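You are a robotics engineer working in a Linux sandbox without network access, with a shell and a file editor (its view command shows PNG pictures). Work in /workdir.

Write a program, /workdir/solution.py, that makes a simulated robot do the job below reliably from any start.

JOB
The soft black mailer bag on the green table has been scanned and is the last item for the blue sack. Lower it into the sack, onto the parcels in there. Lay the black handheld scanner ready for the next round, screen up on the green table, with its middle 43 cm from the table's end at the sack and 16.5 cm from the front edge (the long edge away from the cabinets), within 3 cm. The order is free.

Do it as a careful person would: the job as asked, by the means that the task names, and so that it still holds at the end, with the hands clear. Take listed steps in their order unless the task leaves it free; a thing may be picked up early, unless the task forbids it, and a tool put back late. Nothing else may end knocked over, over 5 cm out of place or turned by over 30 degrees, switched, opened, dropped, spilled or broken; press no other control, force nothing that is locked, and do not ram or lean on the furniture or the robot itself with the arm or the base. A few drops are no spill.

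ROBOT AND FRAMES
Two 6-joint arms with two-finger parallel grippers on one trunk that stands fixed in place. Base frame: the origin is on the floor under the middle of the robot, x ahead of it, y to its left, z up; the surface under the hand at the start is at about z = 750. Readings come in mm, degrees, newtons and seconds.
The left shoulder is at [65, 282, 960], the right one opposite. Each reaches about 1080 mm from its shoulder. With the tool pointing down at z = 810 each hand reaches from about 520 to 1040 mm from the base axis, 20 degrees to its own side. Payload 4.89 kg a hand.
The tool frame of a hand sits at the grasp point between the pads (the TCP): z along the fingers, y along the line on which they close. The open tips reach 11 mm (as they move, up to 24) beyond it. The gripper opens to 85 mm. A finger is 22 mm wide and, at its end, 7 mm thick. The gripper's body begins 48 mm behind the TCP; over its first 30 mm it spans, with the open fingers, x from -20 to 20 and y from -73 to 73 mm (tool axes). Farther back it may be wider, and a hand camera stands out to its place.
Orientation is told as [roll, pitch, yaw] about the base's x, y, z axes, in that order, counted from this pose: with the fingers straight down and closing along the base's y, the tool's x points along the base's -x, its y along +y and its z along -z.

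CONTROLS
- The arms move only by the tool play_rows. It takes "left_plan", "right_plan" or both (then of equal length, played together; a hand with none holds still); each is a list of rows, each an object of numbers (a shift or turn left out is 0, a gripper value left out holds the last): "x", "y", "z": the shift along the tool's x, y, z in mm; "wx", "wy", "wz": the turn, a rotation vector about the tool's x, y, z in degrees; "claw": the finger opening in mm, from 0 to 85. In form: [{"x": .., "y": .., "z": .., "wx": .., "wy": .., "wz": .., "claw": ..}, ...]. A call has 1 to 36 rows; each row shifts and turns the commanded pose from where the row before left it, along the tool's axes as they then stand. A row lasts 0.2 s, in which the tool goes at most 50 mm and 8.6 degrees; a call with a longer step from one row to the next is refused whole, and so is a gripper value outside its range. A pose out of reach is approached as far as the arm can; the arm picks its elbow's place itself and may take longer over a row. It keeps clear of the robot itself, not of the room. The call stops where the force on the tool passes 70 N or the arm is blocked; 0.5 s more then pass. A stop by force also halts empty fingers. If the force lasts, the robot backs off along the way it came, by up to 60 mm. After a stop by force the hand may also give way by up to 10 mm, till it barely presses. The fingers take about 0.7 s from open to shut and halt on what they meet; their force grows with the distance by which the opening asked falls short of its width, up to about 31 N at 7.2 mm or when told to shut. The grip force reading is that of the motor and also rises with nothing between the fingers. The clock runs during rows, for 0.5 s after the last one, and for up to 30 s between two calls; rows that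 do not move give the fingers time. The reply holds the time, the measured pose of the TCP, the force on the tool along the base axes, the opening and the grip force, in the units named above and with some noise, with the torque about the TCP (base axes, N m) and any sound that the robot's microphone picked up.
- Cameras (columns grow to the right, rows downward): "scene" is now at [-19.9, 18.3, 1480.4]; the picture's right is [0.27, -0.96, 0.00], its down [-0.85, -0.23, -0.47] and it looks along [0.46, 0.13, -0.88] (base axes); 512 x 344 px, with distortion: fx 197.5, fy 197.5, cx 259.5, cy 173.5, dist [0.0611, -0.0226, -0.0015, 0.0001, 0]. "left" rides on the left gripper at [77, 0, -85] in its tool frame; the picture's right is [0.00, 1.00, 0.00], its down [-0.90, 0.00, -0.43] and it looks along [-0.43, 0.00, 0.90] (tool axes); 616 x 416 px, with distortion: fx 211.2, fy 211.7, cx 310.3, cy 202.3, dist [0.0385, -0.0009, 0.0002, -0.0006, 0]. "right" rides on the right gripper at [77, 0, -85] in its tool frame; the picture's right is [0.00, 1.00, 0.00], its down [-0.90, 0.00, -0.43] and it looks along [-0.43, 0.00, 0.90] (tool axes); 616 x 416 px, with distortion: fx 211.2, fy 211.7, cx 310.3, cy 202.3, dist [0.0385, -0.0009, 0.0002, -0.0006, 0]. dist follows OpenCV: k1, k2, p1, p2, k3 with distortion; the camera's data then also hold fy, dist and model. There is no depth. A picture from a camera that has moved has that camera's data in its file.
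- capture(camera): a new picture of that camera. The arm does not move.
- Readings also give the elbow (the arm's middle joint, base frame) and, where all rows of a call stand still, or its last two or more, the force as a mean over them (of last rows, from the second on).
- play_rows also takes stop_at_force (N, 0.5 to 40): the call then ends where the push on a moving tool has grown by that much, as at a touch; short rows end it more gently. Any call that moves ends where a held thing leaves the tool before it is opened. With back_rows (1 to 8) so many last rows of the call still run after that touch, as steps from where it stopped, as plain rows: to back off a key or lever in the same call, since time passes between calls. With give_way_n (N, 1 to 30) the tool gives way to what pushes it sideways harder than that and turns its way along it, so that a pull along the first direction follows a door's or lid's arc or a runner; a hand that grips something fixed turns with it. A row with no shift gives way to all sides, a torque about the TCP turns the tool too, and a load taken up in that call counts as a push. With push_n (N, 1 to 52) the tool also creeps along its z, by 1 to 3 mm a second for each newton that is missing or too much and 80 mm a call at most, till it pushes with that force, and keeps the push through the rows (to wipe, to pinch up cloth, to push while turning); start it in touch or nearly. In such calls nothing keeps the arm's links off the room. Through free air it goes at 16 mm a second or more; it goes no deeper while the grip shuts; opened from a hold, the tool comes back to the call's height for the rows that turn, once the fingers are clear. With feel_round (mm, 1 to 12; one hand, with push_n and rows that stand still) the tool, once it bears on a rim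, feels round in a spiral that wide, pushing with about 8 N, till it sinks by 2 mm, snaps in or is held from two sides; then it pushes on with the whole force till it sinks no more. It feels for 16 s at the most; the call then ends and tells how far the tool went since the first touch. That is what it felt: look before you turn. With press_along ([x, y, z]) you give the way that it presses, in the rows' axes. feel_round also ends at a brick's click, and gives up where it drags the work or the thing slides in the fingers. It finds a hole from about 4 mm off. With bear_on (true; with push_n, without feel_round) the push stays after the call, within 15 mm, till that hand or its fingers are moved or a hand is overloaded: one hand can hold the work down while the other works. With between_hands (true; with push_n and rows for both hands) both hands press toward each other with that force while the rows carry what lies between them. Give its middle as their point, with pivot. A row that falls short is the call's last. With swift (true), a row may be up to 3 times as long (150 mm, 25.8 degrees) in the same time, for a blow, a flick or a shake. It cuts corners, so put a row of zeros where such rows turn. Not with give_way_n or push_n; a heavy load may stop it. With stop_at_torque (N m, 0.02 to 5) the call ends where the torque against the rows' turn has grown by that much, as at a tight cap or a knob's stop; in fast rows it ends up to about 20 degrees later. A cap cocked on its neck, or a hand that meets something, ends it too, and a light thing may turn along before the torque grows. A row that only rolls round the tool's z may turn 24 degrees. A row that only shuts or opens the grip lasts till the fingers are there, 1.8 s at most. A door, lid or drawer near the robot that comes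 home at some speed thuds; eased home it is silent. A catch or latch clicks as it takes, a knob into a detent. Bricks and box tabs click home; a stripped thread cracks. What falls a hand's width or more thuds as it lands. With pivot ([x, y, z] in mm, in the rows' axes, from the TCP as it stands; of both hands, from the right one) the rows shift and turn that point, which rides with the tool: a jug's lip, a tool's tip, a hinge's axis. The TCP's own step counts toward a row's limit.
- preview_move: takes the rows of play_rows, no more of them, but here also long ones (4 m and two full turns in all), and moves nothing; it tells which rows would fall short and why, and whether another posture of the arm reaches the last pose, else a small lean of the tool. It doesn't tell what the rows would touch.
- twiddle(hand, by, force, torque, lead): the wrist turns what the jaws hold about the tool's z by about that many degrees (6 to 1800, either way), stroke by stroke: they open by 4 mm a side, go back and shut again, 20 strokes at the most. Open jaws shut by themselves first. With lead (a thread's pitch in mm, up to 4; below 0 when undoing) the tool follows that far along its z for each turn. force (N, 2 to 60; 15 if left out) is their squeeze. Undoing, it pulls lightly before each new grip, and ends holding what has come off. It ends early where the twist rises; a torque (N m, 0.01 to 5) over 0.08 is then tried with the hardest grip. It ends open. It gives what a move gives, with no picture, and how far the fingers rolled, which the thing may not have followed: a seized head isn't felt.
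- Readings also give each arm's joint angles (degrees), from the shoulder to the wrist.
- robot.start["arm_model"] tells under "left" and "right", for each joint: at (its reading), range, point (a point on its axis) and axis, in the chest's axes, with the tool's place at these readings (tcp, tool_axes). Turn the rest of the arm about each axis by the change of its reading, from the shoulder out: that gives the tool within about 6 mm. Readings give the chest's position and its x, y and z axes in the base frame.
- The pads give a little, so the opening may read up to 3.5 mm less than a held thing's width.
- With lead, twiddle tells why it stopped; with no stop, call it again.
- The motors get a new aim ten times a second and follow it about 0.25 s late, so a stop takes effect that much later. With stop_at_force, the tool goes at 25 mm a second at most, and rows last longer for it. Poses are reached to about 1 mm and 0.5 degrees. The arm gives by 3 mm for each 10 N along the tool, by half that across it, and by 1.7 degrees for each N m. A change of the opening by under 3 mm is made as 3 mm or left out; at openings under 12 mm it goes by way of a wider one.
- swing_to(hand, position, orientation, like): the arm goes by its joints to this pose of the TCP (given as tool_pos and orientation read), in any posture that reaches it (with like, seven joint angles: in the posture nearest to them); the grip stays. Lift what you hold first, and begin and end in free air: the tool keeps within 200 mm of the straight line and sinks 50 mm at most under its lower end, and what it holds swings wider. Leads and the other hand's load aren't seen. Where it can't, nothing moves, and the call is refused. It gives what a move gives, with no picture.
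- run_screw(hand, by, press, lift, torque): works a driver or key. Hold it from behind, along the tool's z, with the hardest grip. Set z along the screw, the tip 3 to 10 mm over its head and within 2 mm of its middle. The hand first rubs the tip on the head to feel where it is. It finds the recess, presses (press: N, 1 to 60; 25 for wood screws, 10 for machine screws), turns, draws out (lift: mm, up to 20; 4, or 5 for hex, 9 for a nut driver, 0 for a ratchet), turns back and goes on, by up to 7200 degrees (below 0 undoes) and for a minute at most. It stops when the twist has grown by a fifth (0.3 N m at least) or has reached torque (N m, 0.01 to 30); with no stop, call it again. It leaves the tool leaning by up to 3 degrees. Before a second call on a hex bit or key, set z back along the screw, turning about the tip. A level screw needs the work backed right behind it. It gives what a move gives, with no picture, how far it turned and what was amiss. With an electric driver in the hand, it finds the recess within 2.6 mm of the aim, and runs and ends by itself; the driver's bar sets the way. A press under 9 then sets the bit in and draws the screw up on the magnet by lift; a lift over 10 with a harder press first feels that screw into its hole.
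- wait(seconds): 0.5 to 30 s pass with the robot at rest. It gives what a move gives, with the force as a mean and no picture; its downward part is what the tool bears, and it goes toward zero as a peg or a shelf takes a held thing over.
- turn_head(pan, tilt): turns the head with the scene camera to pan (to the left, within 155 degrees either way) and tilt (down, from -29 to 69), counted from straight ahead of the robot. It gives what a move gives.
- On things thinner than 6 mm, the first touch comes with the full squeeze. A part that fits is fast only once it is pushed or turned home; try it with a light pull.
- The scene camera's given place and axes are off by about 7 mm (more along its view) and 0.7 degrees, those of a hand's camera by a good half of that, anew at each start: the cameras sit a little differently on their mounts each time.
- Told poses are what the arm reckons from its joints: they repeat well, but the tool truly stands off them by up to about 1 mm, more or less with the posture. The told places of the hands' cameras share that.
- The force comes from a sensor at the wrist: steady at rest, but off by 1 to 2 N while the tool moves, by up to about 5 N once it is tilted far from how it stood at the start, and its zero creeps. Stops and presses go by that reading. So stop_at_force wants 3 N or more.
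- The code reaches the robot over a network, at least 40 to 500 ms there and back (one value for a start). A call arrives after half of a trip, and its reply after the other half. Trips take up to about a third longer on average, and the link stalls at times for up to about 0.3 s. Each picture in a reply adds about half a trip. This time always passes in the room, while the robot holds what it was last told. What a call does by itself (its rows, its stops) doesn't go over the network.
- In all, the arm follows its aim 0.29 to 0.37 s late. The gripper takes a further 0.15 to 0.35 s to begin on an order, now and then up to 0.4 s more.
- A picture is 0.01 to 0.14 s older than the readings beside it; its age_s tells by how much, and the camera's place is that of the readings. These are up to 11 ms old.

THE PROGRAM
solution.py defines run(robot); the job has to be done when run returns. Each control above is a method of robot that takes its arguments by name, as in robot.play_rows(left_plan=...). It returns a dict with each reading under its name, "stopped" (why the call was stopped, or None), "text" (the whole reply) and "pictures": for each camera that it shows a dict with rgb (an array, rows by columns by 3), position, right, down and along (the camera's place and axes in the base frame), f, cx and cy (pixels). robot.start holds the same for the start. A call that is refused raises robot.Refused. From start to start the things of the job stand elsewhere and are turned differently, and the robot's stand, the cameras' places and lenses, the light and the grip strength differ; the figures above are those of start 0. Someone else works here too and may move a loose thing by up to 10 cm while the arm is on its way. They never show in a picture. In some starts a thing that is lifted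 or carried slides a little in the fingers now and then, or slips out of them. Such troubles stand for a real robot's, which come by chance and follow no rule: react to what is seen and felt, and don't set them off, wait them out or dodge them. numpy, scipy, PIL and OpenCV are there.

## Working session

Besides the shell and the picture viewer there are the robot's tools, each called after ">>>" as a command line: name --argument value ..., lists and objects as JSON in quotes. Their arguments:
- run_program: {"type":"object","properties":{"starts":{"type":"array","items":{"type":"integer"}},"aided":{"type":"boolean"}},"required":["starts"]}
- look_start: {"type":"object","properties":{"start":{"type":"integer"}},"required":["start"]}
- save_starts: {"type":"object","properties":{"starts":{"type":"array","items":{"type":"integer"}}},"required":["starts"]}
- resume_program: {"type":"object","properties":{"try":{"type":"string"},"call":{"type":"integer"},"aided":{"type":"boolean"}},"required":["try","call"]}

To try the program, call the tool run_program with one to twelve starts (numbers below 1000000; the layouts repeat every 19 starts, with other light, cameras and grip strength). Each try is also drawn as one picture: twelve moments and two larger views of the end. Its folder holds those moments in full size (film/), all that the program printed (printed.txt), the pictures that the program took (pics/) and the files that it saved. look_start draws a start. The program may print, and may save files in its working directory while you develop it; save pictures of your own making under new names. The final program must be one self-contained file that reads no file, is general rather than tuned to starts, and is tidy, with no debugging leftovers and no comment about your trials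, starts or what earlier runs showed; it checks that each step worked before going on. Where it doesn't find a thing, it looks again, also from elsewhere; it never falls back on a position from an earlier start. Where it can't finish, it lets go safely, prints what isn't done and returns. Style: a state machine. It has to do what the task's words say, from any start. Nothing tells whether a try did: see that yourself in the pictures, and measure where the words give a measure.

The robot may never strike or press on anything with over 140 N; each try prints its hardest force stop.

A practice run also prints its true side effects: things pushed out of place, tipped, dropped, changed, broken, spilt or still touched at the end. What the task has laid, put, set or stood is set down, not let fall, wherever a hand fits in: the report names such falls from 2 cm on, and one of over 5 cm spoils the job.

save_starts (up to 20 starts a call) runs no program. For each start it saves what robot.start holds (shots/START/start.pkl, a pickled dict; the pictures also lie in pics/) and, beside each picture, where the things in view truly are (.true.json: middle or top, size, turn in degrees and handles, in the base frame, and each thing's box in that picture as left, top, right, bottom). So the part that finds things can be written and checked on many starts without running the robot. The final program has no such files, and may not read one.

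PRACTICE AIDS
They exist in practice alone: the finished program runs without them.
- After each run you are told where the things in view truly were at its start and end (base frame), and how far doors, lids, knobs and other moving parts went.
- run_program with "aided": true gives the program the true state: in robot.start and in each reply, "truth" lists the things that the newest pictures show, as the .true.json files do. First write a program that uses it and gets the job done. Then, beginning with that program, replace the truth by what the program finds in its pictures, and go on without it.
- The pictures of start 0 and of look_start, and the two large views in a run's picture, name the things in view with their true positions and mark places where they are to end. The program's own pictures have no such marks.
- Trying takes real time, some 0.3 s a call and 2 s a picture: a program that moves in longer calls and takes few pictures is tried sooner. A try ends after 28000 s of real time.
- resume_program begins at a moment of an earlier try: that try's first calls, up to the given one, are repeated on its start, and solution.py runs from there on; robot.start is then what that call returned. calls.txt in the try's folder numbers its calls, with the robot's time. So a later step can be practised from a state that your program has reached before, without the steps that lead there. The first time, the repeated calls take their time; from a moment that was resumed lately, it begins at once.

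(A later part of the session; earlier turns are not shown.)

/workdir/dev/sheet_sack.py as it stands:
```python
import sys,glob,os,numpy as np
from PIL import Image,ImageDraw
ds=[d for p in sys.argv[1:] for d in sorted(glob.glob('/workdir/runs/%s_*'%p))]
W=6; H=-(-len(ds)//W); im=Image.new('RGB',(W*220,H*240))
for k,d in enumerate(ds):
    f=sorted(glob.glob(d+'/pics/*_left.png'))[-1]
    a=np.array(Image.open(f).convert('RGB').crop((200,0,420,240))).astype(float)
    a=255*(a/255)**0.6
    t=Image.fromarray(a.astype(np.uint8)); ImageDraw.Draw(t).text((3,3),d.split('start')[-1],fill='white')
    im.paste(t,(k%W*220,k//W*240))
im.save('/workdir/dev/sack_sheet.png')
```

View /workdir/dev/sack_sheet.png

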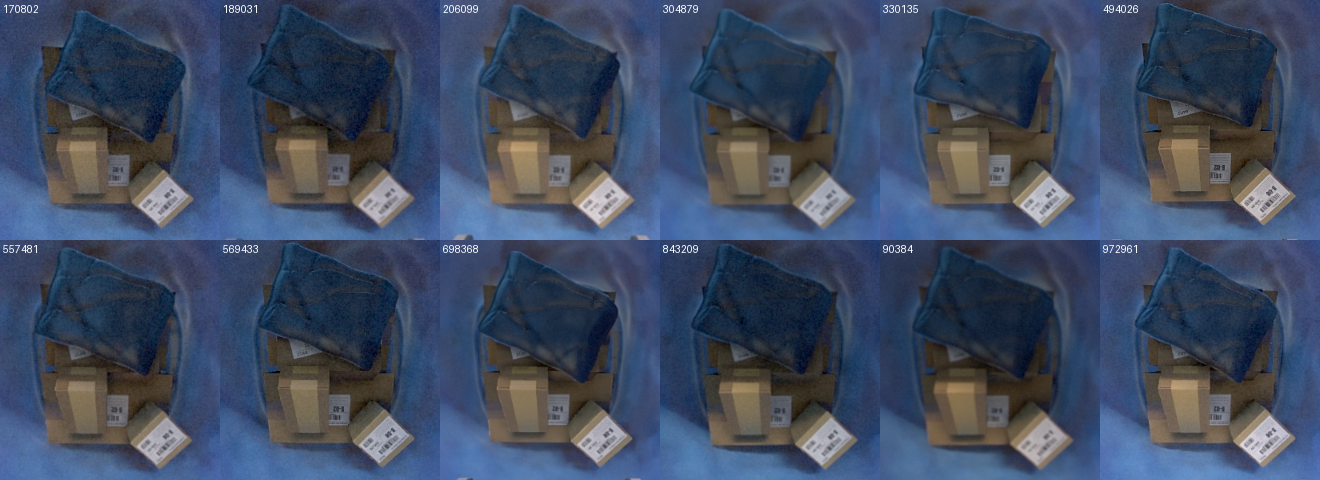

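>>> run_program --starts '[277279,329074,1078,54089,834382,559472,925622,936130,117212,695706,21626,128806]'

```text
start 277279: the program ran to its end; ended at 140 s after 107 calls; force stops 0; side effects: none; picture: runs/061_start277279/film.png
truly, at the start (base frame, mm): black mailer bag middle [569.0, -71.0, 874.0]; blue sack middle [865.0, 426.0, 321.0]; handheld scanner middle [1028.0, -10.0, 760.0], turned -37.0 degrees; green table top [727.0, -549.0, 750.0], turned -94.0 degrees; held parcel middle [570.0, -80.0, 804.0], turned -90.0 degrees
truly, at the end (base frame, mm): black mailer bag middle [767.0, 428.0, 255.0]; blue sack middle [864.0, 426.0, 320.0]; handheld scanner middle [522.0, -288.0, 760.0], turned -36.0 degrees; green table top [727.0, -549.0, 750.0], turned -94.0 degrees; front scan key middle [487.0, -335.0, 770.0], slid to -0.0 (shut 0.0, open 1.0); held parcel middle [570.0, -80.0, 804.0], turned -90.0 degrees; long parcel middle [761.0, -583.0, 787.0], turned -52.0 degrees
truly, parts that move: left scan key slides from 0 (shut) to 1 (open) mm: -0 at the start, -0 to -0 on the way, -0 at the end; left cabinet left door turns from 0 (shut) to 100 (open) degrees: 4.6 at the start, 4.6 to 4.6 on the way, 4.6 at the end; front scan key slides from 0 (shut) to 1 (open) mm: -0 at the start, -0 to -0 on the way, -0 at the end; right scan key slides from 0 (shut) to 1 (open) mm: -0 at the start, -0 to -0 on the way, -0 at the end; scanner power key slides from 0 (shut) to 1 (open) mm: -0 at the start, -0 to -0 on the way, -0 at the end
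Done.

start 329074: the program ran to its end; ended at 127 s after 73 calls; force stops 0; side effects: none; picture: runs/061_start329074/film.png
truly, at the start (base frame, mm): black mailer bag middle [519.0, -71.0, 874.0]; blue sack middle [815.0, 426.0, 321.0]; handheld scanner middle [840.0, -82.0, 760.0], turned -37.0 degrees; green table top [677.0, -549.0, 750.0], turned -94.0 degrees; held parcel middle [520.0, -80.0, 804.0], turned -90.0 degrees; front scan key middle [805.0, -130.0, 770.0], slid to -0.0 (shut 0.0, open 1.0); left scan key middle [817.0, -50.0, 760.0], slid to -0.0 (shut 0.0, open 1.0)
truly, at the end (base frame, mm): black mailer bag middle [719.0, 442.0, 256.0]; blue sack middle [814.0, 426.0, 321.0]; handheld scanner middle [479.0, -281.0, 760.0], turned -36.0 degrees; green table top [677.0, -549.0, 750.0], turned -94.0 degrees; front scan key middle [444.0, -329.0, 770.0], slid to -0.0 (shut 0.0, open 1.0); held parcel middle [520.0, -80.0, 804.0], turned -90.0 degrees; long parcel middle [711.0, -583.0, 787.0], turned -52.0 degrees
truly, parts that move: front scan key slides from 0 (shut) to 1 (open) mm: -0 at the start, -0 to -0 on the way, -0 at the end; left scan key slides from 0 (shut) to 1 (open) mm: -0 at the start, -0 to -0 on the way, -0 at the end; left cabinet left door turns from 0 (shut) to 100 (open) degrees: 4.6 at the start, 4.6 to 4.6 on the way, 4.6 at the end; right scan key slides from 0 (shut) to 1 (open) mm: -0 at the start, -0 to -0 on the way, -0 at the end; scanner power key slides from 0 (shut) to 1 (open) mm: -0 at the start, -0 to -0 on the way, -0 at the end
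Done.

start 1078: the program ran to its end; ended at 118 s after 75 calls; force stops 0; side effects: none; picture: runs/061_start1078/film.png
truly, at the start (base frame, mm): black mailer bag middle [569.0, 29.0, 874.0]; blue sack middle [865.0, 526.0, 321.0]; handheld scanner middle [833.0, -132.0, 760.0], turned -37.0 degrees; green table top [727.0, -449.0, 750.0], turned -94.0 degrees; held parcel middle [570.0, 20.0, 804.0], turned -90.0 degrees; front scan key middle [798.0, -180.0, 770.0], slid to -0.0 (shut 0.0, open 1.0); left scan key middle [810.0, -100.0, 760.0], slid to -0.0 (shut 0.0, open 1.0); long parcel middle [761.0, -483.0, 787.0], turned -52.0 degrees
truly, at the end (base frame, mm): black mailer bag middle [760.0, 527.0, 253.0]; blue sack middle [864.0, 526.0, 320.0]; handheld scanner middle [520.0, -197.0, 760.0], turned -36.0 degrees; green table top [727.0, -449.0, 750.0], turned -94.0 degrees; front scan key middle [485.0, -245.0, 770.0], slid to -0.0 (shut 0.0, open 1.0); held parcel middle [570.0, 20.0, 804.0], turned -90.0 degrees; long parcel middle [761.0, -483.0, 787.0], turned -52.0 degrees
truly, parts that move: front scan key slides from 0 (shut) to 1 (open) mm: -0 at the start, -0 to -0 on the way, -0 at the end; left scan key slides from 0 (shut) to 1 (open) mm: -0 at the start, -0 to -0 on the way, -0 at the end; left cabinet left door turns from 0 (shut) to 100 (open) degrees: 4.6 at the start, 4.6 to 4.6 on the way, 4.6 at the end; right scan key slides from 0 (shut) to 1 (open) mm: -0 at the start, -0 to -0 on the way, -0 at the end; scanner power key slides from 0 (shut) to 1 (open) mm: -0 at the start, -0 to -0 on the way, -0 at the end
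Done.

start 54089: the program ran to its end; ended at 176 s after 97 calls; force stops 0; side effects: none; picture: runs/061_start54089/film.png
truly, at the start (base frame, mm): black mailer bag middle [519.0, 29.0, 874.0]; blue sack middle [815.0, 526.0, 321.0]; handheld scanner middle [836.0, -134.0, 760.0], turned -37.0 degrees; green table top [677.0, -449.0, 750.0], turned -94.0 degrees; held parcel middle [520.0, 20.0, 804.0], turned -90.0 degrees; front scan key middle [801.0, -182.0, 770.0], slid to -0.0 (shut 0.0, open 1.0); left scan key middle [813.0, -102.0, 760.0], slid to -0.0 (shut 0.0, open 1.0)
truly, at the end (base frame, mm): black mailer bag middle [704.0, 519.0, 251.0]; blue sack middle [814.0, 526.0, 320.0]; handheld scanner middle [478.0, -188.0, 760.0], turned -37.0 degrees; green table top [677.0, -449.0, 750.0], turned -94.0 degrees; front scan key middle [443.0, -235.0, 770.0], slid to -0.0 (shut 0.0, open 1.0); held parcel middle [520.0, 20.0, 804.0], turned -90.0 degrees; long parcel middle [711.0, -483.0, 787.0], turned -52.0 degrees
truly, parts that move: front scan key slides from 0 (shut) to 1 (open) mm: -0 at the start, -0 to -0 on the way, -0 at the end; left scan key slides from 0 (shut) to 1 (open) mm: -0 at the start, -0 to -0 on the way, -0 at the end; left cabinet left door turns from 0 (shut) to 100 (open) degrees: 4.6 at the start, 4.6 to 4.6 on the way, 4.6 at the end; right scan key slides from 0 (shut) to 1 (open) mm: -0 at the start, -0 to -0 on the way, -0 at the end; scanner power key slides from 0 (shut) to 1 (open) mm: -0 at the start, -0 to -0 on the way, -0 at the end
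carry_scanner: stopped in row 14 (right hand): the held thing left the tool; the commanded pose is now the measured one
Done.

start 834382: the program ran to its end; ended at 222 s after 169 calls; force stops 0; side effects: none; picture: runs/061_start834382/film.png
truly, at the start (base frame, mm): black mailer bag middle [519.0, 29.0, 874.0]; blue sack middle [815.0, 526.0, 321.0]; handheld scanner middle [802.0, 147.0, 760.0], turned -37.0 degrees; green table top [677.0, -449.0, 750.0], turned -94.0 degrees; held parcel middle [520.0, 20.0, 804.0], turned -90.0 degrees; left scan key middle [779.0, 179.0, 760.0], slid to -0.0 (shut 0.0, open 1.0); front scan key middle [767.0, 99.0, 770.0], slid to -0.0 (shut 0.0, open 1.0)
truly, at the end (base frame, mm): black mailer bag middle [709.0, 520.0, 253.0]; blue sack middle [814.0, 526.0, 320.0]; handheld scanner middle [475.0, -183.0, 760.0], turned -36.0 degrees; green table top [677.0, -449.0, 750.0], turned -94.0 degrees; front scan key middle [440.0, -231.0, 770.0], slid to -0.0 (shut 0.0, open 1.0); held parcel middle [520.0, 20.0, 804.0], turned -90.0 degrees; long parcel middle [711.0, -483.0, 787.0], turned -52.0 degrees
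truly, parts that move: left scan key slides from 0 (shut) to 1 (open) mm: -0 at the start, -0 to -0 on the way, -0 at the end; front scan key slides from 0 (shut) to 1 (open) mm: -0 at the start, -0 to -0 on the way, -0 at the end; left cabinet left door turns from 0 (shut) to 100 (open) degrees: 4.6 at the start, 4.6 to 4.6 on the way, 4.6 at the end; right scan key slides from 0 (shut) to 1 (open) mm: -0 at the start, -0 to -0 on the way, -0 at the end; scanner power key slides from 0 (shut) to 1 (open) mm: -0 at the start, -0 to -0 on the way, -0 at the end
carry_scanner: stopped in row 1 (right hand): the held thing left the tool; the commanded pose is now the measured one
carry_scanner: stopped in row 14 (right hand): the held thing left the tool; the commanded pose is now the measured one
carry_scanner: stopped in row 11 (right hand): the held thing left the tool; the commanded pose is now the measured one
carry_scanner: stopped in row 2 (right hand): the held thing left the tool; the commanded pose is now the measured one
Done.

start 559472: the program ran to its end; ended at 134 s after 73 calls; force stops 0; side effects: none; picture: runs/061_start559472/film.png
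truly, at the start (base frame, mm): black mailer bag middle [469.0, -71.0, 874.0]; blue sack middle [765.0, 426.0, 321.0]; handheld scanner middle [860.0, 13.0, 760.0], turned -37.0 degrees; green table top [627.0, -549.0, 750.0], turned -94.0 degrees; held parcel middle [470.0, -80.0, 804.0], turned -90.0 degrees; left scan key middle [837.0, 45.0, 760.0], slid to -0.0 (shut 0.0, open 1.0); front scan key middle [825.0, -35.0, 770.0], slid to -0.0 (shut 0.0, open 1.0)
truly, at the end (base frame, mm): black mailer bag middle [668.0, 427.0, 255.0]; blue sack middle [764.0, 427.0, 321.0]; handheld scanner middle [423.0, -290.0, 760.0], turned -36.0 degrees; green table top [627.0, -549.0, 750.0], turned -94.0 degrees; front scan key middle [388.0, -338.0, 770.0], slid to -0.0 (shut 0.0, open 1.0); held parcel middle [470.0, -80.0, 804.0], turned -90.0 degrees; long parcel middle [661.0, -583.0, 787.0], turned -52.0 degrees
truly, parts that move: left scan key slides from 0 (shut) to 1 (open) mm: -0 at the start, -0 to -0 on the way, -0 at the end; front scan key slides from 0 (shut) to 1 (open) mm: -0 at the start, -0 to -0 on the way, -0 at the end; left cabinet left door turns from 0 (shut) to 100 (open) degrees: 4.6 at the start, 4.6 to 4.6 on the way, 4.6 at the end; right scan key slides from 0 (shut) to 1 (open) mm: -0 at the start, -0 to -0 on the way, -0 at the end; scanner power key slides from 0 (shut) to 1 (open) mm: -0 at the start, -0 to -0 on the way, -0 at the end
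Done.

start 925622: the program ran to its end; ended at 136 s after 73 calls; force stops 0; side effects: none; picture: runs/061_start925622/film.png
truly, at the start (base frame, mm): black mailer bag middle [469.0, -71.0, 874.0]; blue sack middle [765.0, 426.0, 321.0]; handheld scanner middle [731.0, 30.0, 760.0], turned -37.0 degrees; green table top [627.0, -549.0, 750.0], turned -94.0 degrees; held parcel middle [470.0, -80.0, 804.0], turned -90.0 degrees; front scan key middle [696.0, -18.0, 770.0], slid to -0.0 (shut 0.0, open 1.0); left scan key middle [708.0, 62.0, 760.0], slid to -0.0 (shut 0.0, open 1.0)
truly, at the end (base frame, mm): black mailer bag middle [667.0, 434.0, 255.0]; blue sack middle [764.0, 427.0, 321.0]; handheld scanner middle [429.0, -280.0, 760.0], turned -37.0 degrees; green table top [627.0, -549.0, 750.0], turned -94.0 degrees; front scan key middle [394.0, -328.0, 770.0], slid to -0.0 (shut 0.0, open 1.0); held parcel middle [470.0, -80.0, 804.0], turned -90.0 degrees; long parcel middle [661.0, -583.0, 787.0], turned -52.0 degrees
truly, parts that move: front scan key slides from 0 (shut) to 1 (open) mm: -0 at the start, -0 to -0 on the way, -0 at the end; left scan key slides from 0 (shut) to 1 (open) mm: -0 at the start, -0 to -0 on the way, -0 at the end; left cabinet left door turns from 0 (shut) to 100 (open) degrees: 4.6 at the start, 4.6 to 4.6 on the way, 4.6 at the end; right scan key slides from 0 (shut) to 1 (open) mm: -0 at the start, -0 to -0 on the way, -0 at the end; scanner power key slides from 0 (shut) to 1 (open) mm: -0 at the start, -0 to -0 on the way, -0 at the end
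Done.

start 936130: the program ran to its end; ended at 129 s after 73 calls; force stops 0; side effects: none; picture: runs/061_start936130/film.png
truly, at the start (base frame, mm): black mailer bag middle [519.0, -21.0, 874.0]; blue sack middle [815.0, 476.0, 321.0]; handheld scanner middle [886.0, 7.0, 760.0], turned -37.0 degrees; green table top [677.0, -499.0, 750.0], turned -94.0 degrees; held parcel middle [520.0, -30.0, 804.0], turned -90.0 degrees; tall parcel middle [891.0, -422.0, 843.0], turned -45.0 degrees; long parcel middle [711.0, -533.0, 787.0], turned -52.0 degrees
truly, at the end (base frame, mm): black mailer bag middle [714.0, 470.0, 254.0]; blue sack middle [814.0, 476.0, 320.0]; handheld scanner middle [474.0, -233.0, 760.0], turned -36.0 degrees; green table top [677.0, -499.0, 750.0], turned -94.0 degrees; front scan key middle [439.0, -280.0, 770.0], slid to -0.0 (shut 0.0, open 1.0); held parcel middle [520.0, -30.0, 804.0], turned -90.0 degrees; long parcel middle [711.0, -533.0, 787.0], turned -52.0 degrees
truly, parts that move: left cabinet left door turns from 0 (shut) to 100 (open) degrees: 4.6 at the start, 4.6 to 4.6 on the way, 4.6 at the end; left scan key slides from 0 (shut) to 1 (open) mm: -0 at the start, -0 to -0 on the way, -0 at the end; front scan key slides from 0 (shut) to 1 (open) mm: -0 at the start, -0 to -0 on the way, -0 at the end; right scan key slides from 0 (shut) to 1 (open) mm: -0 at the start, -0 to -0 on the way, -0 at the end; scanner power key slides from 0 (shut) to 1 (open) mm: -0 at the start, -0 to -0 on the way, -0 at the end
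Done.

start 117212: the program ran to its end; ended at 111 s after 73 calls; force stops 0; side effects: none; picture: runs/061_start117212/film.png
truly, at the start (base frame, mm): black mailer bag middle [519.0, -71.0, 874.0]; blue sack middle [815.0, 426.0, 321.0]; handheld scanner middle [845.0, -271.0, 760.0], turned -37.0 degrees; green table top [677.0, -549.0, 750.0], turned -94.0 degrees; front scan key middle [810.0, -319.0, 770.0], slid to -0.0 (shut 0.0, open 1.0); long parcel middle [711.0, -583.0, 787.0], turned -52.0 degrees; held parcel middle [520.0, -80.0, 804.0], turned -90.0 degrees; tall parcel middle [891.0, -472.0, 843.0], turned -45.0 degrees; left scan key middle [822.0, -239.0, 760.0], slid to -0.0 (shut 0.0, open 1.0); big parcel middle [708.0, -788.0, 988.0], turned -66.0 degrees
truly, at the end (base frame, mm): black mailer bag middle [709.0, 411.0, 253.0]; blue sack middle [814.0, 426.0, 320.0]; handheld scanner middle [468.0, -284.0, 760.0], turned -36.0 degrees; green table top [677.0, -549.0, 750.0], turned -94.0 degrees; front scan key middle [433.0, -332.0, 770.0], slid to -0.0 (shut 0.0, open 1.0); held parcel middle [520.0, -80.0, 804.0], turned -90.0 degrees; long parcel middle [711.0, -583.0, 787.0], turned -52.0 degrees
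truly, parts that move: front scan key slides from 0 (shut) to 1 (open) mm: -0 at the start, -0 to -0 on the way, -0 at the end; left scan key slides from 0 (shut) to 1 (open) mm: -0 at the start, -0 to -0 on the way, -0 at the end; left cabinet left door turns from 0 (shut) to 100 (open) degrees: 4.6 at the start, 4.6 to 4.6 on the way, 4.6 at the end; right scan key slides from 0 (shut) to 1 (open) mm: -0 at the start, -0 to -0 on the way, -0 at the end; scanner power key slides from 0 (shut) to 1 (open) mm: -0 at the start, -0 to -0 on the way, -0 at the end
Done.

start 695706: the program ran to its end; ended at 128 s after 73 calls; force stops 0; side effects: none; picture: runs/061_start695706/film.png
truly, at the start (base frame, mm): black mailer bag middle [469.0, -21.0, 874.0]; blue sack middle [765.0, 476.0, 321.0]; handheld scanner middle [699.0, -185.0, 760.0], turned -37.0 degrees; green table top [627.0, -499.0, 750.0], turned -94.0 degrees; front scan key middle [664.0, -233.0, 770.0], slid to -0.0 (shut 0.0, open 1.0); left scan key middle [676.0, -153.0, 760.0], slid to -0.0 (shut 0.0, open 1.0); tall parcel middle [841.0, -422.0, 843.0], turned -45.0 degrees; long parcel middle [661.0, -533.0, 787.0], turned -52.0 degrees; held parcel middle [470.0, -30.0, 804.0], turned -90.0 degrees
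truly, at the end (base frame, mm): black mailer bag middle [680.0, 500.0, 259.0]; blue sack middle [764.0, 477.0, 321.0]; handheld scanner middle [434.0, -230.0, 760.0], turned -37.0 degrees; green table top [627.0, -499.0, 750.0], turned -94.0 degrees; front scan key middle [399.0, -278.0, 770.0], slid to -0.0 (shut 0.0, open 1.0); held parcel middle [470.0, -30.0, 804.0], turned -90.0 degrees; long parcel middle [661.0, -533.0, 787.0], turned -52.0 degrees
truly, parts that move: front scan key slides from 0 (shut) to 1 (open) mm: -0 at the start, -0 to -0 on the way, -0 at the end; left scan key slides from 0 (shut) to 1 (open) mm: -0 at the start, -0 to -0 on the way, -0 at the end; left cabinet left door turns from 0 (shut) to 100 (open) degrees: 4.6 at the start, 4.6 to 4.6 on the way, 4.6 at the end; right scan key slides from 0 (shut) to 1 (open) mm: -0 at the start, -0 to -0 on the way, -0 at the end; scanner power key slides from 0 (shut) to 1 (open) mm: -0 at the start, -0 to -0 on the way, -0 at the end
Done.

start 21626: the program ran to its end; ended at 153 s after 104 calls; force stops 0; side effects: none; picture: runs/061_start21626/film.png
truly, at the start (base frame, mm): black mailer bag middle [519.0, 29.0, 874.0]; blue sack middle [815.0, 526.0, 321.0]; handheld scanner middle [987.0, 101.0, 760.0], turned -37.0 degrees; green table top [677.0, -449.0, 750.0], turned -94.0 degrees; held parcel middle [520.0, 20.0, 804.0], turned -90.0 degrees
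truly, at the end (base frame, mm): black mailer bag middle [716.0, 531.0, 255.0]; blue sack middle [814.0, 526.0, 320.0]; handheld scanner middle [473.0, -186.0, 760.0], turned -37.0 degrees; green table top [677.0, -449.0, 750.0], turned -94.0 degrees; front scan key middle [438.0, -233.0, 770.0], slid to -0.0 (shut 0.0, open 1.0); held parcel middle [520.0, 20.0, 804.0], turned -90.0 degrees; long parcel middle [711.0, -483.0, 787.0], turned -52.0 degrees
truly, parts that move: left cabinet left door turns from 0 (shut) to 100 (open) degrees: 4.6 at the start, 4.6 to 4.6 on the way, 4.6 at the end; left scan key slides from 0 (shut) to 1 (open) mm: -0 at the start, -0 to -0 on the way, -0 at the end; front scan key slides from 0 (shut) to 1 (open) mm: -0 at the start, -0 to -0 on the way, -0 at the end; right scan key slides from 0 (shut) to 1 (open) mm: -0 at the start, -0 to -0 on the way, -0 at the end; scanner power key slides from 0 (shut) to 1 (open) mm: -0 at the start, -0 to -0 on the way, -0 at the end
Done.

start 128806: the program ran to its end; ended at 169 s after 99 calls; force stops 0; side effects: none; picture: runs/061_start128806/film.png
truly, at the start (base frame, mm): black mailer bag middle [519.0, -71.0, 874.0]; blue sack middle [815.0, 426.0, 321.0]; handheld scanner middle [896.0, 51.0, 760.0], turned -37.0 degrees; green table top [677.0, -549.0, 750.0], turned -94.0 degrees; held parcel middle [520.0, -80.0, 804.0], turned -90.0 degrees
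truly, at the end (base frame, mm): black mailer bag middle [705.0, 429.0, 251.0]; blue sack middle [814.0, 427.0, 321.0]; handheld scanner middle [474.0, -284.0, 760.0], turned -37.0 degrees; green table top [677.0, -549.0, 750.0], turned -94.0 degrees; front scan key middle [439.0, -331.0, 770.0], slid to -0.0 (shut 0.0, open 1.0); held parcel middle [520.0, -80.0, 804.0], turned -90.0 degrees; long parcel middle [711.0, -583.0, 787.0], turned -52.0 degrees
truly, parts that move: front scan key slides from 0 (shut) to 1 (open) mm: -0 at the start, -0 to -0 on the way, -0 at the end; left scan key slides from 0 (shut) to 1 (open) mm: -0 at the start, -0 to -0 on the way, -0 at the end; left cabinet left door turns from 0 (shut) to 100 (open) degrees: 4.6 at the start, 4.6 to 4.6 on the way, 4.6 at the end; right scan key slides from 0 (shut) to 1 (open) mm: -0 at the start, -0 to -0 on the way, -0 at the end; scanner power key slides from 0 (shut) to 1 (open) mm: -0 at the start, -0 to -0 on the way, -0 at the end
carry_scanner: stopped in row 14 (right hand): the held thing left the tool; the commanded pose is now the measured one
Done.
```

```bash
cd /workdir && python3 dev/sheet_sack.py 061
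```

```text
(no output)
```

View /workdir/dev/sack_sheet.png

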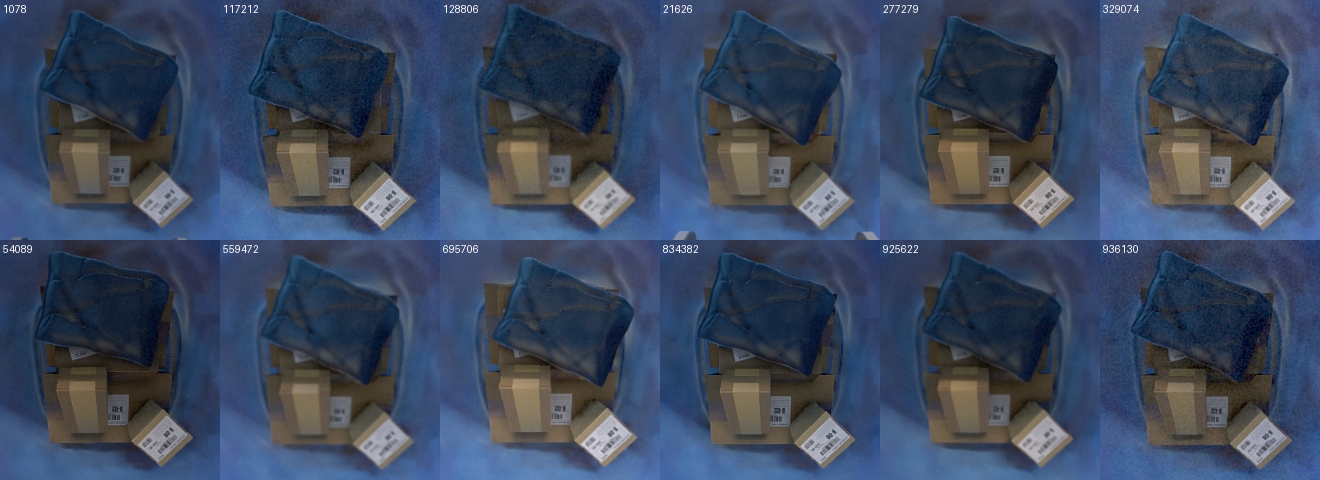

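>>> run_program --starts '[258425,560413,28908,755565,852258,114471,782740,779397,393375,641207,73519,918344]'

```text
start 258425: the program ran to its end; ended at 203 s after 121 calls; force stops 0; side effects: none; picture: runs/062_start258425/film.png
truly, at the start (base frame, mm): black mailer bag middle [519.0, -21.0, 874.0]; blue sack middle [815.0, 476.0, 321.0]; handheld scanner middle [767.0, -150.0, 760.0], turned -37.0 degrees; green table top [677.0, -499.0, 750.0], turned -94.0 degrees; held parcel middle [520.0, -30.0, 804.0], turned -90.0 degrees; front scan key middle [732.0, -198.0, 770.0], slid to -0.0 (shut 0.0, open 1.0); left scan key middle [744.0, -118.0, 760.0], slid to -0.0 (shut 0.0, open 1.0)
truly, at the end (base frame, mm): black mailer bag middle [712.0, 474.0, 254.0]; blue sack middle [814.0, 476.0, 320.0]; handheld scanner middle [477.0, -231.0, 760.0], turned -32.0 degrees; green table top [677.0, -499.0, 750.0], turned -94.0 degrees; front scan key middle [446.0, -281.0, 770.0], slid to -0.0 (shut 0.0, open 1.0); held parcel middle [520.0, -30.0, 804.0], turned -90.0 degrees; long parcel middle [711.0, -533.0, 787.0], turned -52.0 degrees
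truly, parts that move: front scan key slides from 0 (shut) to 1 (open) mm: -0 at the start, -0 to -0 on the way, -0 at the end; left scan key slides from 0 (shut) to 1 (open) mm: -0 at the start, -0 to -0 on the way, -0 at the end; left cabinet left door turns from 0 (shut) to 100 (open) degrees: 4.6 at the start, 4.6 to 4.6 on the way, 4.6 at the end; right scan key slides from 0 (shut) to 1 (open) mm: -0 at the start, -0 to -0 on the way, -0 at the end; scanner power key slides from 0 (shut) to 1 (open) mm: -0 at the start, -0 to -0 on the way, -0 at the end
carry_scanner: stopped in row 6 (right hand): the held thing left the tool; the commanded pose is now the measured one
carry_scanner: stopped in row 6 (right hand): the held thing left the tool; the commanded pose is now the measured one
Done.

start 560413: the program ran to its end; ended at 141 s after 73 calls; force stops 0; side effects: none; picture: runs/062_start560413/film.png
truly, at the start (base frame, mm): black mailer bag middle [519.0, 29.0, 874.0]; blue sack middle [815.0, 526.0, 321.0]; handheld scanner middle [752.0, -56.0, 760.0], turned -37.0 degrees; green table top [677.0, -449.0, 750.0], turned -94.0 degrees; front scan key middle [717.0, -104.0, 770.0], slid to -0.0 (shut 0.0, open 1.0); tall parcel middle [891.0, -372.0, 843.0], turned -45.0 degrees; long parcel middle [711.0, -483.0, 787.0], turned -52.0 degrees; left scan key middle [729.0, -24.0, 760.0], slid to -0.0 (shut 0.0, open 1.0); held parcel middle [520.0, 20.0, 804.0], turned -90.0 degrees; patterned parcel middle [976.0, -464.0, 856.0], turned -72.0 degrees; orange-taped parcel middle [1001.0, -161.0, 765.0], turned -87.0 degrees; grey parcel middle [863.0, -616.0, 859.0], turned -60.0 degrees; big parcel middle [708.0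, -688.0, 988.0], turned -66.0 degrees
truly, at the end (base frame, mm): black mailer bag middle [715.0, 523.0, 255.0]; blue sack middle [814.0, 526.0, 320.0]; handheld scanner middle [472.0, -195.0, 760.0], turned -36.0 degrees; green table top [677.0, -449.0, 750.0], turned -94.0 degrees; front scan key middle [437.0, -242.0, 770.0], slid to -0.0 (shut 0.0, open 1.0); held parcel middle [520.0, 20.0, 804.0], turned -90.0 degrees; long parcel middle [711.0, -483.0, 787.0], turned -52.0 degrees
truly, parts that move: front scan key slides from 0 (shut) to 1 (open) mm: -0 at the start, -0 to -0 on the way, -0 at the end; left scan key slides from 0 (shut) to 1 (open) mm: -0 at the start, -0 to -0 on the way, -0 at the end; left cabinet left door turns from 0 (shut) to 100 (open) degrees: 4.6 at the start, 4.6 to 4.6 on the way, 4.6 at the end; right scan key slides from 0 (shut) to 1 (open) mm: -0 at the start, -0 to -0 on the way, -0 at the end; scanner power key slides from 0 (shut) to 1 (open) mm: -0 at the start, -0 to -0 on the way, -0 at the end
Done.

start 28908: the program ran to its end; ended at 149 s after 73 calls; force stops 0; side effects: none; picture: runs/062_start28908/film.png
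truly, at the start (base frame, mm): black mailer bag middle [519.0, -71.0, 874.0]; blue sack middle [815.0, 426.0, 321.0]; handheld scanner middle [814.0, -95.0, 760.0], turned -37.0 degrees; green table top [677.0, -549.0, 750.0], turned -94.0 degrees; front scan key middle [779.0, -143.0, 770.0], slid to -0.0 (shut 0.0, open 1.0); tall parcel middle [891.0, -472.0, 843.0], turned -45.0 degrees; held parcel middle [520.0, -80.0, 804.0], turned -90.0 degrees; long parcel middle [711.0, -583.0, 787.0], turned -52.0 degrees; left scan key middle [791.0, -63.0, 760.0], slid to -0.0 (shut 0.0, open 1.0); orange-taped parcel middle [1001.0, -261.0, 765.0], turned -87.0 degrees; patterned parcel middle [976.0, -564.0, 856.0], turned -72.0 degrees
truly, at the end (base frame, mm): black mailer bag middle [729.0, 414.0, 259.0]; blue sack middle [814.0, 426.0, 320.0]; handheld scanner middle [477.0, -291.0, 760.0], turned -37.0 degrees; green table top [677.0, -549.0, 750.0], turned -94.0 degrees; front scan key middle [442.0, -339.0, 770.0], slid to -0.0 (shut 0.0, open 1.0); held parcel middle [520.0, -80.0, 804.0], turned -90.0 degrees; long parcel middle [711.0, -583.0, 787.0], turned -52.0 degrees
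truly, parts that move: front scan key slides from 0 (shut) to 1 (open) mm: -0 at the start, -0 to -0 on the way, -0 at the end; left scan key slides from 0 (shut) to 1 (open) mm: -0 at the start, -0 to -0 on the way, -0 at the end; left cabinet left door turns from 0 (shut) to 100 (open) degrees: 4.6 at the start, 4.6 to 4.6 on the way, 4.6 at the end; right scan key slides from 0 (shut) to 1 (open) mm: -0 at the start, -0 to -0 on the way, -0 at the end; scanner power key slides from 0 (shut) to 1 (open) mm: -0 at the start, -0 to -0 on the way, -0 at the end
Done.

start 755565: the program ran to its end; ended at 118 s after 73 calls; force stops 0; side effects: none; picture: runs/062_start755565/film.png
truly, at the start (base frame, mm): black mailer bag middle [519.0, 29.0, 874.0]; blue sack middle [815.0, 526.0, 321.0]; handheld scanner middle [728.0, 93.0, 760.0], turned -37.0 degrees; green table top [677.0, -449.0, 750.0], turned -94.0 degrees; held parcel middle [520.0, 20.0, 804.0], turned -90.0 degrees; front scan key middle [693.0, 45.0, 770.0], slid to -0.0 (shut 0.0, open 1.0); left scan key middle [705.0, 125.0, 760.0], slid to -0.0 (shut 0.0, open 1.0)
truly, at the end (base frame, mm): black mailer bag middle [714.0, 530.0, 254.0]; blue sack middle [814.0, 526.0, 320.0]; handheld scanner middle [475.0, -184.0, 760.0], turned -37.0 degrees; green table top [677.0, -449.0, 750.0], turned -94.0 degrees; front scan key middle [440.0, -231.0, 770.0], slid to -0.0 (shut 0.0, open 1.0); held parcel middle [520.0, 20.0, 804.0], turned -90.0 degrees; long parcel middle [711.0, -483.0, 787.0], turned -52.0 degrees
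truly, parts that move: front scan key slides from 0 (shut) to 1 (open) mm: -0 at the start, -0 to -0 on the way, -0 at the end; left scan key slides from 0 (shut) to 1 (open) mm: -0 at the start, -0 to -0 on the way, -0 at the end; left cabinet left door turns from 0 (shut) to 100 (open) degrees: 4.6 at the start, 4.6 to 4.6 on the way, 4.6 at the end; right scan key slides from 0 (shut) to 1 (open) mm: -0 at the start, -0 to -0 on the way, -0 at the end; scanner power key slides from 0 (shut) to 1 (open) mm: -0 at the start, -0 to -0 on the way, -0 at the end
Done.

start 852258: the program ran to its end; ended at 131 s after 73 calls; force stops 0; side effects: none; picture: runs/062_start852258/film.png
truly, at the start (base frame, mm): black mailer bag middle [519.0, -71.0, 874.0]; blue sack middle [815.0, 426.0, 321.0]; handheld scanner middle [840.0, -82.0, 760.0], turned -37.0 degrees; green table top [677.0, -549.0, 750.0], turned -94.0 degrees; tall parcel middle [891.0, -472.0, 843.0], turned -45.0 degrees; long parcel middle [711.0, -583.0, 787.0], turned -52.0 degrees; front scan key middle [805.0, -130.0, 770.0], slid to -0.0 (shut 0.0, open 1.0); held parcel middle [520.0, -80.0, 804.0], turned -90.0 degrees; left scan key middle [817.0, -50.0, 760.0], slid to -0.0 (shut 0.0, open 1.0); patterned parcel middle [976.0, -564.0, 856.0], turned -72.0 degrees; orange-taped parcel middle [1001.0, -261.0, 765.0], turned -87.0 degrees; big parcel middle [708.0, -788.0, 988.0], turned -66.0 degrees
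truly, at the end (base frame, mm): black mailer bag middle [712.0, 424.0, 254.0]; blue sack middle [814.0, 427.0, 321.0]; handheld scanner middle [476.0, -287.0, 760.0], turned -36.0 degrees; green table top [677.0, -549.0, 750.0], turned -94.0 degrees; front scan key middle [441.0, -334.0, 770.0], slid to -0.0 (shut 0.0, open 1.0); held parcel middle [520.0, -80.0, 804.0], turned -90.0 degrees; long parcel middle [711.0, -583.0, 787.0], turned -52.0 degrees
truly, parts that move: front scan key slides from 0 (shut) to 1 (open) mm: -0 at the start, -0 to -0 on the way, -0 at the end; left scan key slides from 0 (shut) to 1 (open) mm: -0 at the start, -0 to -0 on the way, -0 at the end; left cabinet left door turns from 0 (shut) to 100 (open) degrees: 4.6 at the start, 4.6 to 4.6 on the way, 4.6 at the end; right scan key slides from 0 (shut) to 1 (open) mm: -0 at the start, -0 to -0 on the way, -0 at the end; scanner power key slides from 0 (shut) to 1 (open) mm: -0 at the start, -0 to -0 on the way, -0 at the end
Done.

start 114471: the program ran to its end; ended at 141 s after 73 calls; force stops 0; side effects: none; picture: runs/062_start114471/film.png
truly, at the start (base frame, mm): black mailer bag middle [519.0, 29.0, 874.0]; blue sack middle [815.0, 526.0, 321.0]; handheld scanner middle [836.0, -134.0, 760.0], turned -37.0 degrees; green table top [677.0, -449.0, 750.0], turned -94.0 degrees; front scan key middle [801.0, -182.0, 770.0], slid to -0.0 (shut 0.0, open 1.0); left scan key middle [813.0, -102.0, 760.0], slid to -0.0 (shut 0.0, open 1.0); held parcel middle [520.0, 20.0, 804.0], turned -90.0 degrees; tall parcel middle [891.0, -372.0, 843.0], turned -45.0 degrees; long parcel middle [711.0, -483.0, 787.0], turned -52.0 degrees; orange-taped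 parcel middle [1001.0, -161.0, 765.0], turned -87.0 degrees
truly, at the end (base frame, mm): black mailer bag middle [714.0, 528.0, 254.0]; blue sack middle [814.0, 527.0, 320.0]; handheld scanner middle [474.0, -181.0, 760.0], turned -36.0 degrees; green table top [677.0, -449.0, 750.0], turned -94.0 degrees; front scan key middle [439.0, -229.0, 770.0], slid to -0.0 (shut 0.0, open 1.0); held parcel middle [520.0, 20.0, 804.0], turned -90.0 degrees; long parcel middle [711.0, -483.0, 787.0], turned -52.0 degrees
truly, parts that move: front scan key slides from 0 (shut) to 1 (open) mm: -0 at the start, -0 to -0 on the way, -0 at the end; left scan key slides from 0 (shut) to 1 (open) mm: -0 at the start, -0 to -0 on the way, -0 at the end; left cabinet left door turns from 0 (shut) to 100 (open) degrees: 4.6 at the start, 4.6 to 4.6 on the way, 4.6 at the end; right scan key slides from 0 (shut) to 1 (open) mm: -0 at the start, -0 to -0 on the way, -0 at the end; scanner power key slides from 0 (shut) to 1 (open) mm: -0 at the start, -0 to -0 on the way, -0 at the end
Done.

start 782740: the program ran to its end; ended at 230 s after 124 calls; force stops 0; side effects: none; picture: runs/062_start782740/film.png
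truly, at the start (base frame, mm): black mailer bag middle [519.0, 29.0, 874.0]; blue sack middle [815.0, 526.0, 321.0]; handheld scanner middle [802.0, 147.0, 760.0], turned -37.0 degrees; green table top [677.0, -449.0, 750.0], turned -94.0 degrees; held parcel middle [520.0, 20.0, 804.0], turned -90.0 degrees; front scan key middle [767.0, 99.0, 770.0], slid to -0.0 (shut 0.0, open 1.0); tall parcel middle [891.0, -372.0, 843.0], turned -45.0 degrees
truly, at the end (base frame, mm): black mailer bag middle [718.0, 520.0, 256.0]; blue sack middle [814.0, 526.0, 320.0]; handheld scanner middle [482.0, -180.0, 760.0], turned -40.0 degrees; green table top [677.0, -449.0, 750.0], turned -94.0 degrees; front scan key middle [444.0, -225.0, 770.0], slid to -0.0 (shut 0.0, open 1.0); held parcel middle [520.0, 20.0, 804.0], turned -90.0 degrees; long parcel middle [711.0, -483.0, 787.0], turned -52.0 degrees
truly, parts that move: front scan key slides from 0 (shut) to 1 (open) mm: -0 at the start, -0 to -0 on the way, -0 at the end; left cabinet left door turns from 0 (shut) to 100 (open) degrees: 4.6 at the start, 4.6 to 4.6 on the way, 4.6 at the end; left scan key slides from 0 (shut) to 1 (open) mm: -0 at the start, -0 to -0 on the way, -0 at the end; right scan key slides from 0 (shut) to 1 (open) mm: -0 at the start, -0 to -0 on the way, -0 at the end; scanner power key slides from 0 (shut) to 1 (open) mm: -0 at the start, -0 to -0 on the way, -0 at the end
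carry_scanner: stopped in row 2 (right hand): the held thing left the tool; the commanded pose is now the measured one
carry_scanner: stopped in row 8 (right hand): the held thing left the tool; the commanded pose is now the measured one
Done.

start 779397: the program ran to its end; ended at 131 s after 73 calls; force stops 0; side effects: none; picture: runs/062_start779397/film.png
truly, at the start (base frame, mm): black mailer bag middle [469.0, -71.0, 874.0]; blue sack middle [765.0, 426.0, 321.0]; handheld scanner middle [860.0, 13.0, 760.0], turned -37.0 degrees; green table top [627.0, -549.0, 750.0], turned -94.0 degrees; held parcel middle [470.0, -80.0, 804.0], turned -90.0 degrees; left scan key middle [837.0, 45.0, 760.0], slid to -0.0 (shut 0.0, open 1.0)
truly, at the end (base frame, mm): black mailer bag middle [662.0, 415.0, 254.0]; blue sack middle [764.0, 426.0, 320.0]; handheld scanner middle [429.0, -282.0, 760.0], turned -36.0 degrees; green table top [627.0, -549.0, 750.0], turned -94.0 degrees; front scan key middle [394.0, -329.0, 770.0], slid to -0.0 (shut 0.0, open 1.0); held parcel middle [470.0, -80.0, 804.0], turned -90.0 degrees; long parcel middle [661.0, -583.0, 787.0], turned -52.0 degrees
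truly, parts that move: left scan key slides from 0 (shut) to 1 (open) mm: -0 at the start, -0 to -0 on the way, -0 at the end; left cabinet left door turns from 0 (shut) to 100 (open) degrees: 4.6 at the start, 4.6 to 4.6 on the way, 4.6 at the end; front scan key slides from 0 (shut) to 1 (open) mm: -0 at the start, -0 to -0 on the way, -0 at the end; right scan key slides from 0 (shut) to 1 (open) mm: -0 at the start, -0 to -0 on the way, -0 at the end; scanner power key slides from 0 (shut) to 1 (open) mm: -0 at the start, -0 to -0 on the way, -0 at the end
Done.

start 393375: the program ran to its end; ended at 120 s after 73 calls; force stops 0; side effects: none; picture: runs/062_start393375/film.png
truly, at the start (base frame, mm): black mailer bag middle [469.0, -71.0, 874.0]; blue sack middle [765.0, 426.0, 321.0]; handheld scanner middle [731.0, 30.0, 760.0], turned -37.0 degrees; green table top [627.0, -549.0, 750.0], turned -94.0 degrees; held parcel middle [470.0, -80.0, 804.0], turned -90.0 degrees; tall parcel middle [841.0, -472.0, 843.0], turned -45.0 degrees; front scan key middle [696.0, -18.0, 770.0], slid to -0.0 (shut 0.0, open 1.0); orange-taped parcel middle [951.0, -261.0, 765.0], turned -87.0 degrees; long parcel middle [661.0, -583.0, 787.0], turned -52.0 degrees; patterned parcel middle [926.0, -564.0, 856.0], turned -72.0 degrees
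truly, at the end (base frame, mm): black mailer bag middle [656.0, 423.0, 252.0]; blue sack middle [764.0, 426.0, 320.0]; handheld scanner middle [418.0, -285.0, 760.0], turned -36.0 degrees; green table top [627.0, -549.0, 750.0], turned -94.0 degrees; front scan key middle [383.0, -333.0, 770.0], slid to -0.0 (shut 0.0, open 1.0); held parcel middle [470.0, -80.0, 804.0], turned -90.0 degrees; long parcel middle [661.0, -583.0, 787.0], turned -52.0 degrees
truly, parts that move: front scan key slides from 0 (shut) to 1 (open) mm: -0 at the start, -0 to -0 on the way, -0 at the end; left cabinet left door turns from 0 (shut) to 100 (open) degrees: 4.6 at the start, 4.6 to 4.6 on the way, 4.6 at the end; left scan key slides from 0 (shut) to 1 (open) mm: -0 at the start, -0 to -0 on the way, -0 at the end; right scan key slides from 0 (shut) to 1 (open) mm: -0 at the start, -0 to -0 on the way, -0 at the end; scanner power key slides from 0 (shut) to 1 (open) mm: -0 at the start, -0 to -0 on the way, -0 at the end
Done.

start 641207: the program ran to its end; ended at 121 s after 74 calls; force stops 0; side effects: none; picture: runs/062_start641207/film.png
truly, at the start (base frame, mm): black mailer bag middle [569.0, 29.0, 874.0]; blue sack middle [865.0, 526.0, 321.0]; handheld scanner middle [833.0, -132.0, 760.0], turned -37.0 degrees; green table top [727.0, -449.0, 750.0], turned -94.0 degrees; held parcel middle [570.0, 20.0, 804.0], turned -90.0 degrees; front scan key middle [798.0, -180.0, 770.0], slid to -0.0 (shut 0.0, open 1.0); left scan key middle [810.0, -100.0, 760.0], slid to -0.0 (shut 0.0, open 1.0); long parcel middle [761.0, -483.0, 787.0], turned -52.0 degrees; tall parcel middle [941.0, -372.0, 843.0], turned -45.0 degrees
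truly, at the end (base frame, mm): black mailer bag middle [771.0, 514.0, 257.0]; blue sack middle [864.0, 526.0, 320.0]; handheld scanner middle [521.0, -173.0, 760.0], turned -36.0 degrees; green table top [727.0, -449.0, 750.0], turned -94.0 degrees; front scan key middle [486.0, -221.0, 770.0], slid to -0.0 (shut 0.0, open 1.0); held parcel middle [570.0, 20.0, 804.0], turned -90.0 degrees; long parcel middle [761.0, -483.0, 787.0], turned -52.0 degrees
truly, parts that move: front scan key slides from 0 (shut) to 1 (open) mm: -0 at the start, -0 to -0 on the way, -0 at the end; left scan key slides from 0 (shut) to 1 (open) mm: -0 at the start, -0 to -0 on the way, -0 at the end; left cabinet left door turns from 0 (shut) to 100 (open) degrees: 4.6 at the start, 4.6 to 4.6 on the way, 4.6 at the end; right scan key slides from 0 (shut) to 1 (open) mm: -0 at the start, -0 to -0 on the way, -0 at the end; scanner power key slides from 0 (shut) to 1 (open) mm: -0 at the start, -0 to -0 on the way, -0 at the end
Done.

start 73519: the program ran to its end; ended at 111 s after 73 calls; force stops 0; side effects: none; picture: runs/062_start73519/film.png
truly, at the start (base frame, mm): black mailer bag middle [519.0, 29.0, 874.0]; blue sack middle [815.0, 526.0, 321.0]; handheld scanner middle [752.0, -56.0, 760.0], turned -37.0 degrees; green table top [677.0, -449.0, 750.0], turned -94.0 degrees; front scan key middle [717.0, -104.0, 770.0], slid to -0.0 (shut 0.0, open 1.0); tall parcel middle [891.0, -372.0, 843.0], turned -45.0 degrees; long parcel middle [711.0, -483.0, 787.0], turned -52.0 degrees; left scan key middle [729.0, -24.0, 760.0], slid to -0.0 (shut 0.0, open 1.0); held parcel middle [520.0, 20.0, 804.0], turned -90.0 degrees; patterned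 parcel middle [976.0, -464.0, 856.0], turned -72.0 degrees
truly, at the end (base frame, mm): black mailer bag middle [710.0, 520.0, 253.0]; blue sack middle [814.0, 526.0, 320.0]; handheld scanner middle [475.0, -190.0, 760.0], turned -37.0 degrees; green table top [677.0, -449.0, 750.0], turned -94.0 degrees; front scan key middle [440.0, -238.0, 770.0], slid to -0.0 (shut 0.0, open 1.0); held parcel middle [520.0, 20.0, 804.0], turned -90.0 degrees; long parcel middle [711.0, -483.0, 787.0], turned -52.0 degrees
truly, parts that move: front scan key slides from 0 (shut) to 1 (open) mm: -0 at the start, -0 to -0 on the way, -0 at the end; left scan key slides from 0 (shut) to 1 (open) mm: -0 at the start, -0 to -0 on the way, -0 at the end; left cabinet left door turns from 0 (shut) to 100 (open) degrees: 4.6 at the start, 4.6 to 4.6 on the way, 4.6 at the end; right scan key slides from 0 (shut) to 1 (open) mm: -0 at the start, -0 to -0 on the way, -0 at the end; scanner power key slides from 0 (shut) to 1 (open) mm: -0 at the start, -0 to -0 on the way, -0 at the end
Done.

start 918344: the program ran to its end; ended at 116 s after 73 calls; force stops 0; side effects: none; picture: runs/062_start918344/film.png
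truly, at the start (base frame, mm): black mailer bag middle [469.0, -71.0, 874.0]; blue sack middle [765.0, 426.0, 321.0]; handheld scanner middle [860.0, 13.0, 760.0], turned -37.0 degrees; green table top [627.0, -549.0, 750.0], turned -94.0 degrees; held parcel middle [470.0, -80.0, 804.0], turned -90.0 degrees; tall parcel middle [841.0, -472.0, 843.0], turned -45.0 degrees; front scan key middle [825.0, -35.0, 770.0], slid to -0.0 (shut 0.0, open 1.0)
truly, at the end (base frame, mm): black mailer bag middle [660.0, 425.0, 253.0]; blue sack middle [764.0, 427.0, 321.0]; handheld scanner middle [418.0, -295.0, 760.0], turned -37.0 degrees; green table top [627.0, -549.0, 750.0], turned -94.0 degrees; front scan key middle [383.0, -342.0, 770.0], slid to -0.0 (shut 0.0, open 1.0); held parcel middle [470.0, -80.0, 804.0], turned -90.0 degrees; long parcel middle [661.0, -583.0, 787.0], turned -52.0 degrees
truly, parts that move: front scan key slides from 0 (shut) to 1 (open) mm: -0 at the start, -0 to -0 on the way, -0 at the end; left cabinet left door turns from 0 (shut) to 100 (open) degrees: 4.6 at the start, 4.6 to 4.6 on the way, 4.6 at the end; left scan key slides from 0 (shut) to 1 (open) mm: -0 at the start, -0 to -0 on the way, -0 at the end; right scan key slides from 0 (shut) to 1 (open) mm: -0 at the start, -0 to -0 on the way, -0 at the end; scanner power key slides from 0 (shut) to 1 (open) mm: -0 at the start, -0 to -0 on the way, -0 at the end
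Done.
```

```bash
cd /workdir && python3 dev/sheet_sack.py 062; cmp solution.py dev/solution_060.py && echo same; grep -c "left the tool" runs/06[012]_*/printed.txt | grep -v ':0'; grep -nE "open\(|truth|start[0-9]|imwrite|\.save" solution.py; python3 -m pyflakes solution.py 2>/dev/null; ls runs/062_start28908
```

```text
same
runs/060_start170802/printed.txt:4
runs/060_start304879/printed.txt:1
runs/060_start569433/printed.txt:3
runs/060_start972961/printed.txt:1
runs/061_start128806/printed.txt:1
runs/061_start54089/printed.txt:1
runs/061_start834382/printed.txt:4
runs/062_start258425/printed.txt:2
runs/062_start782740/printed.txt:2
calls.txt
film
film.png
pics
printed.txt
solution.py
```

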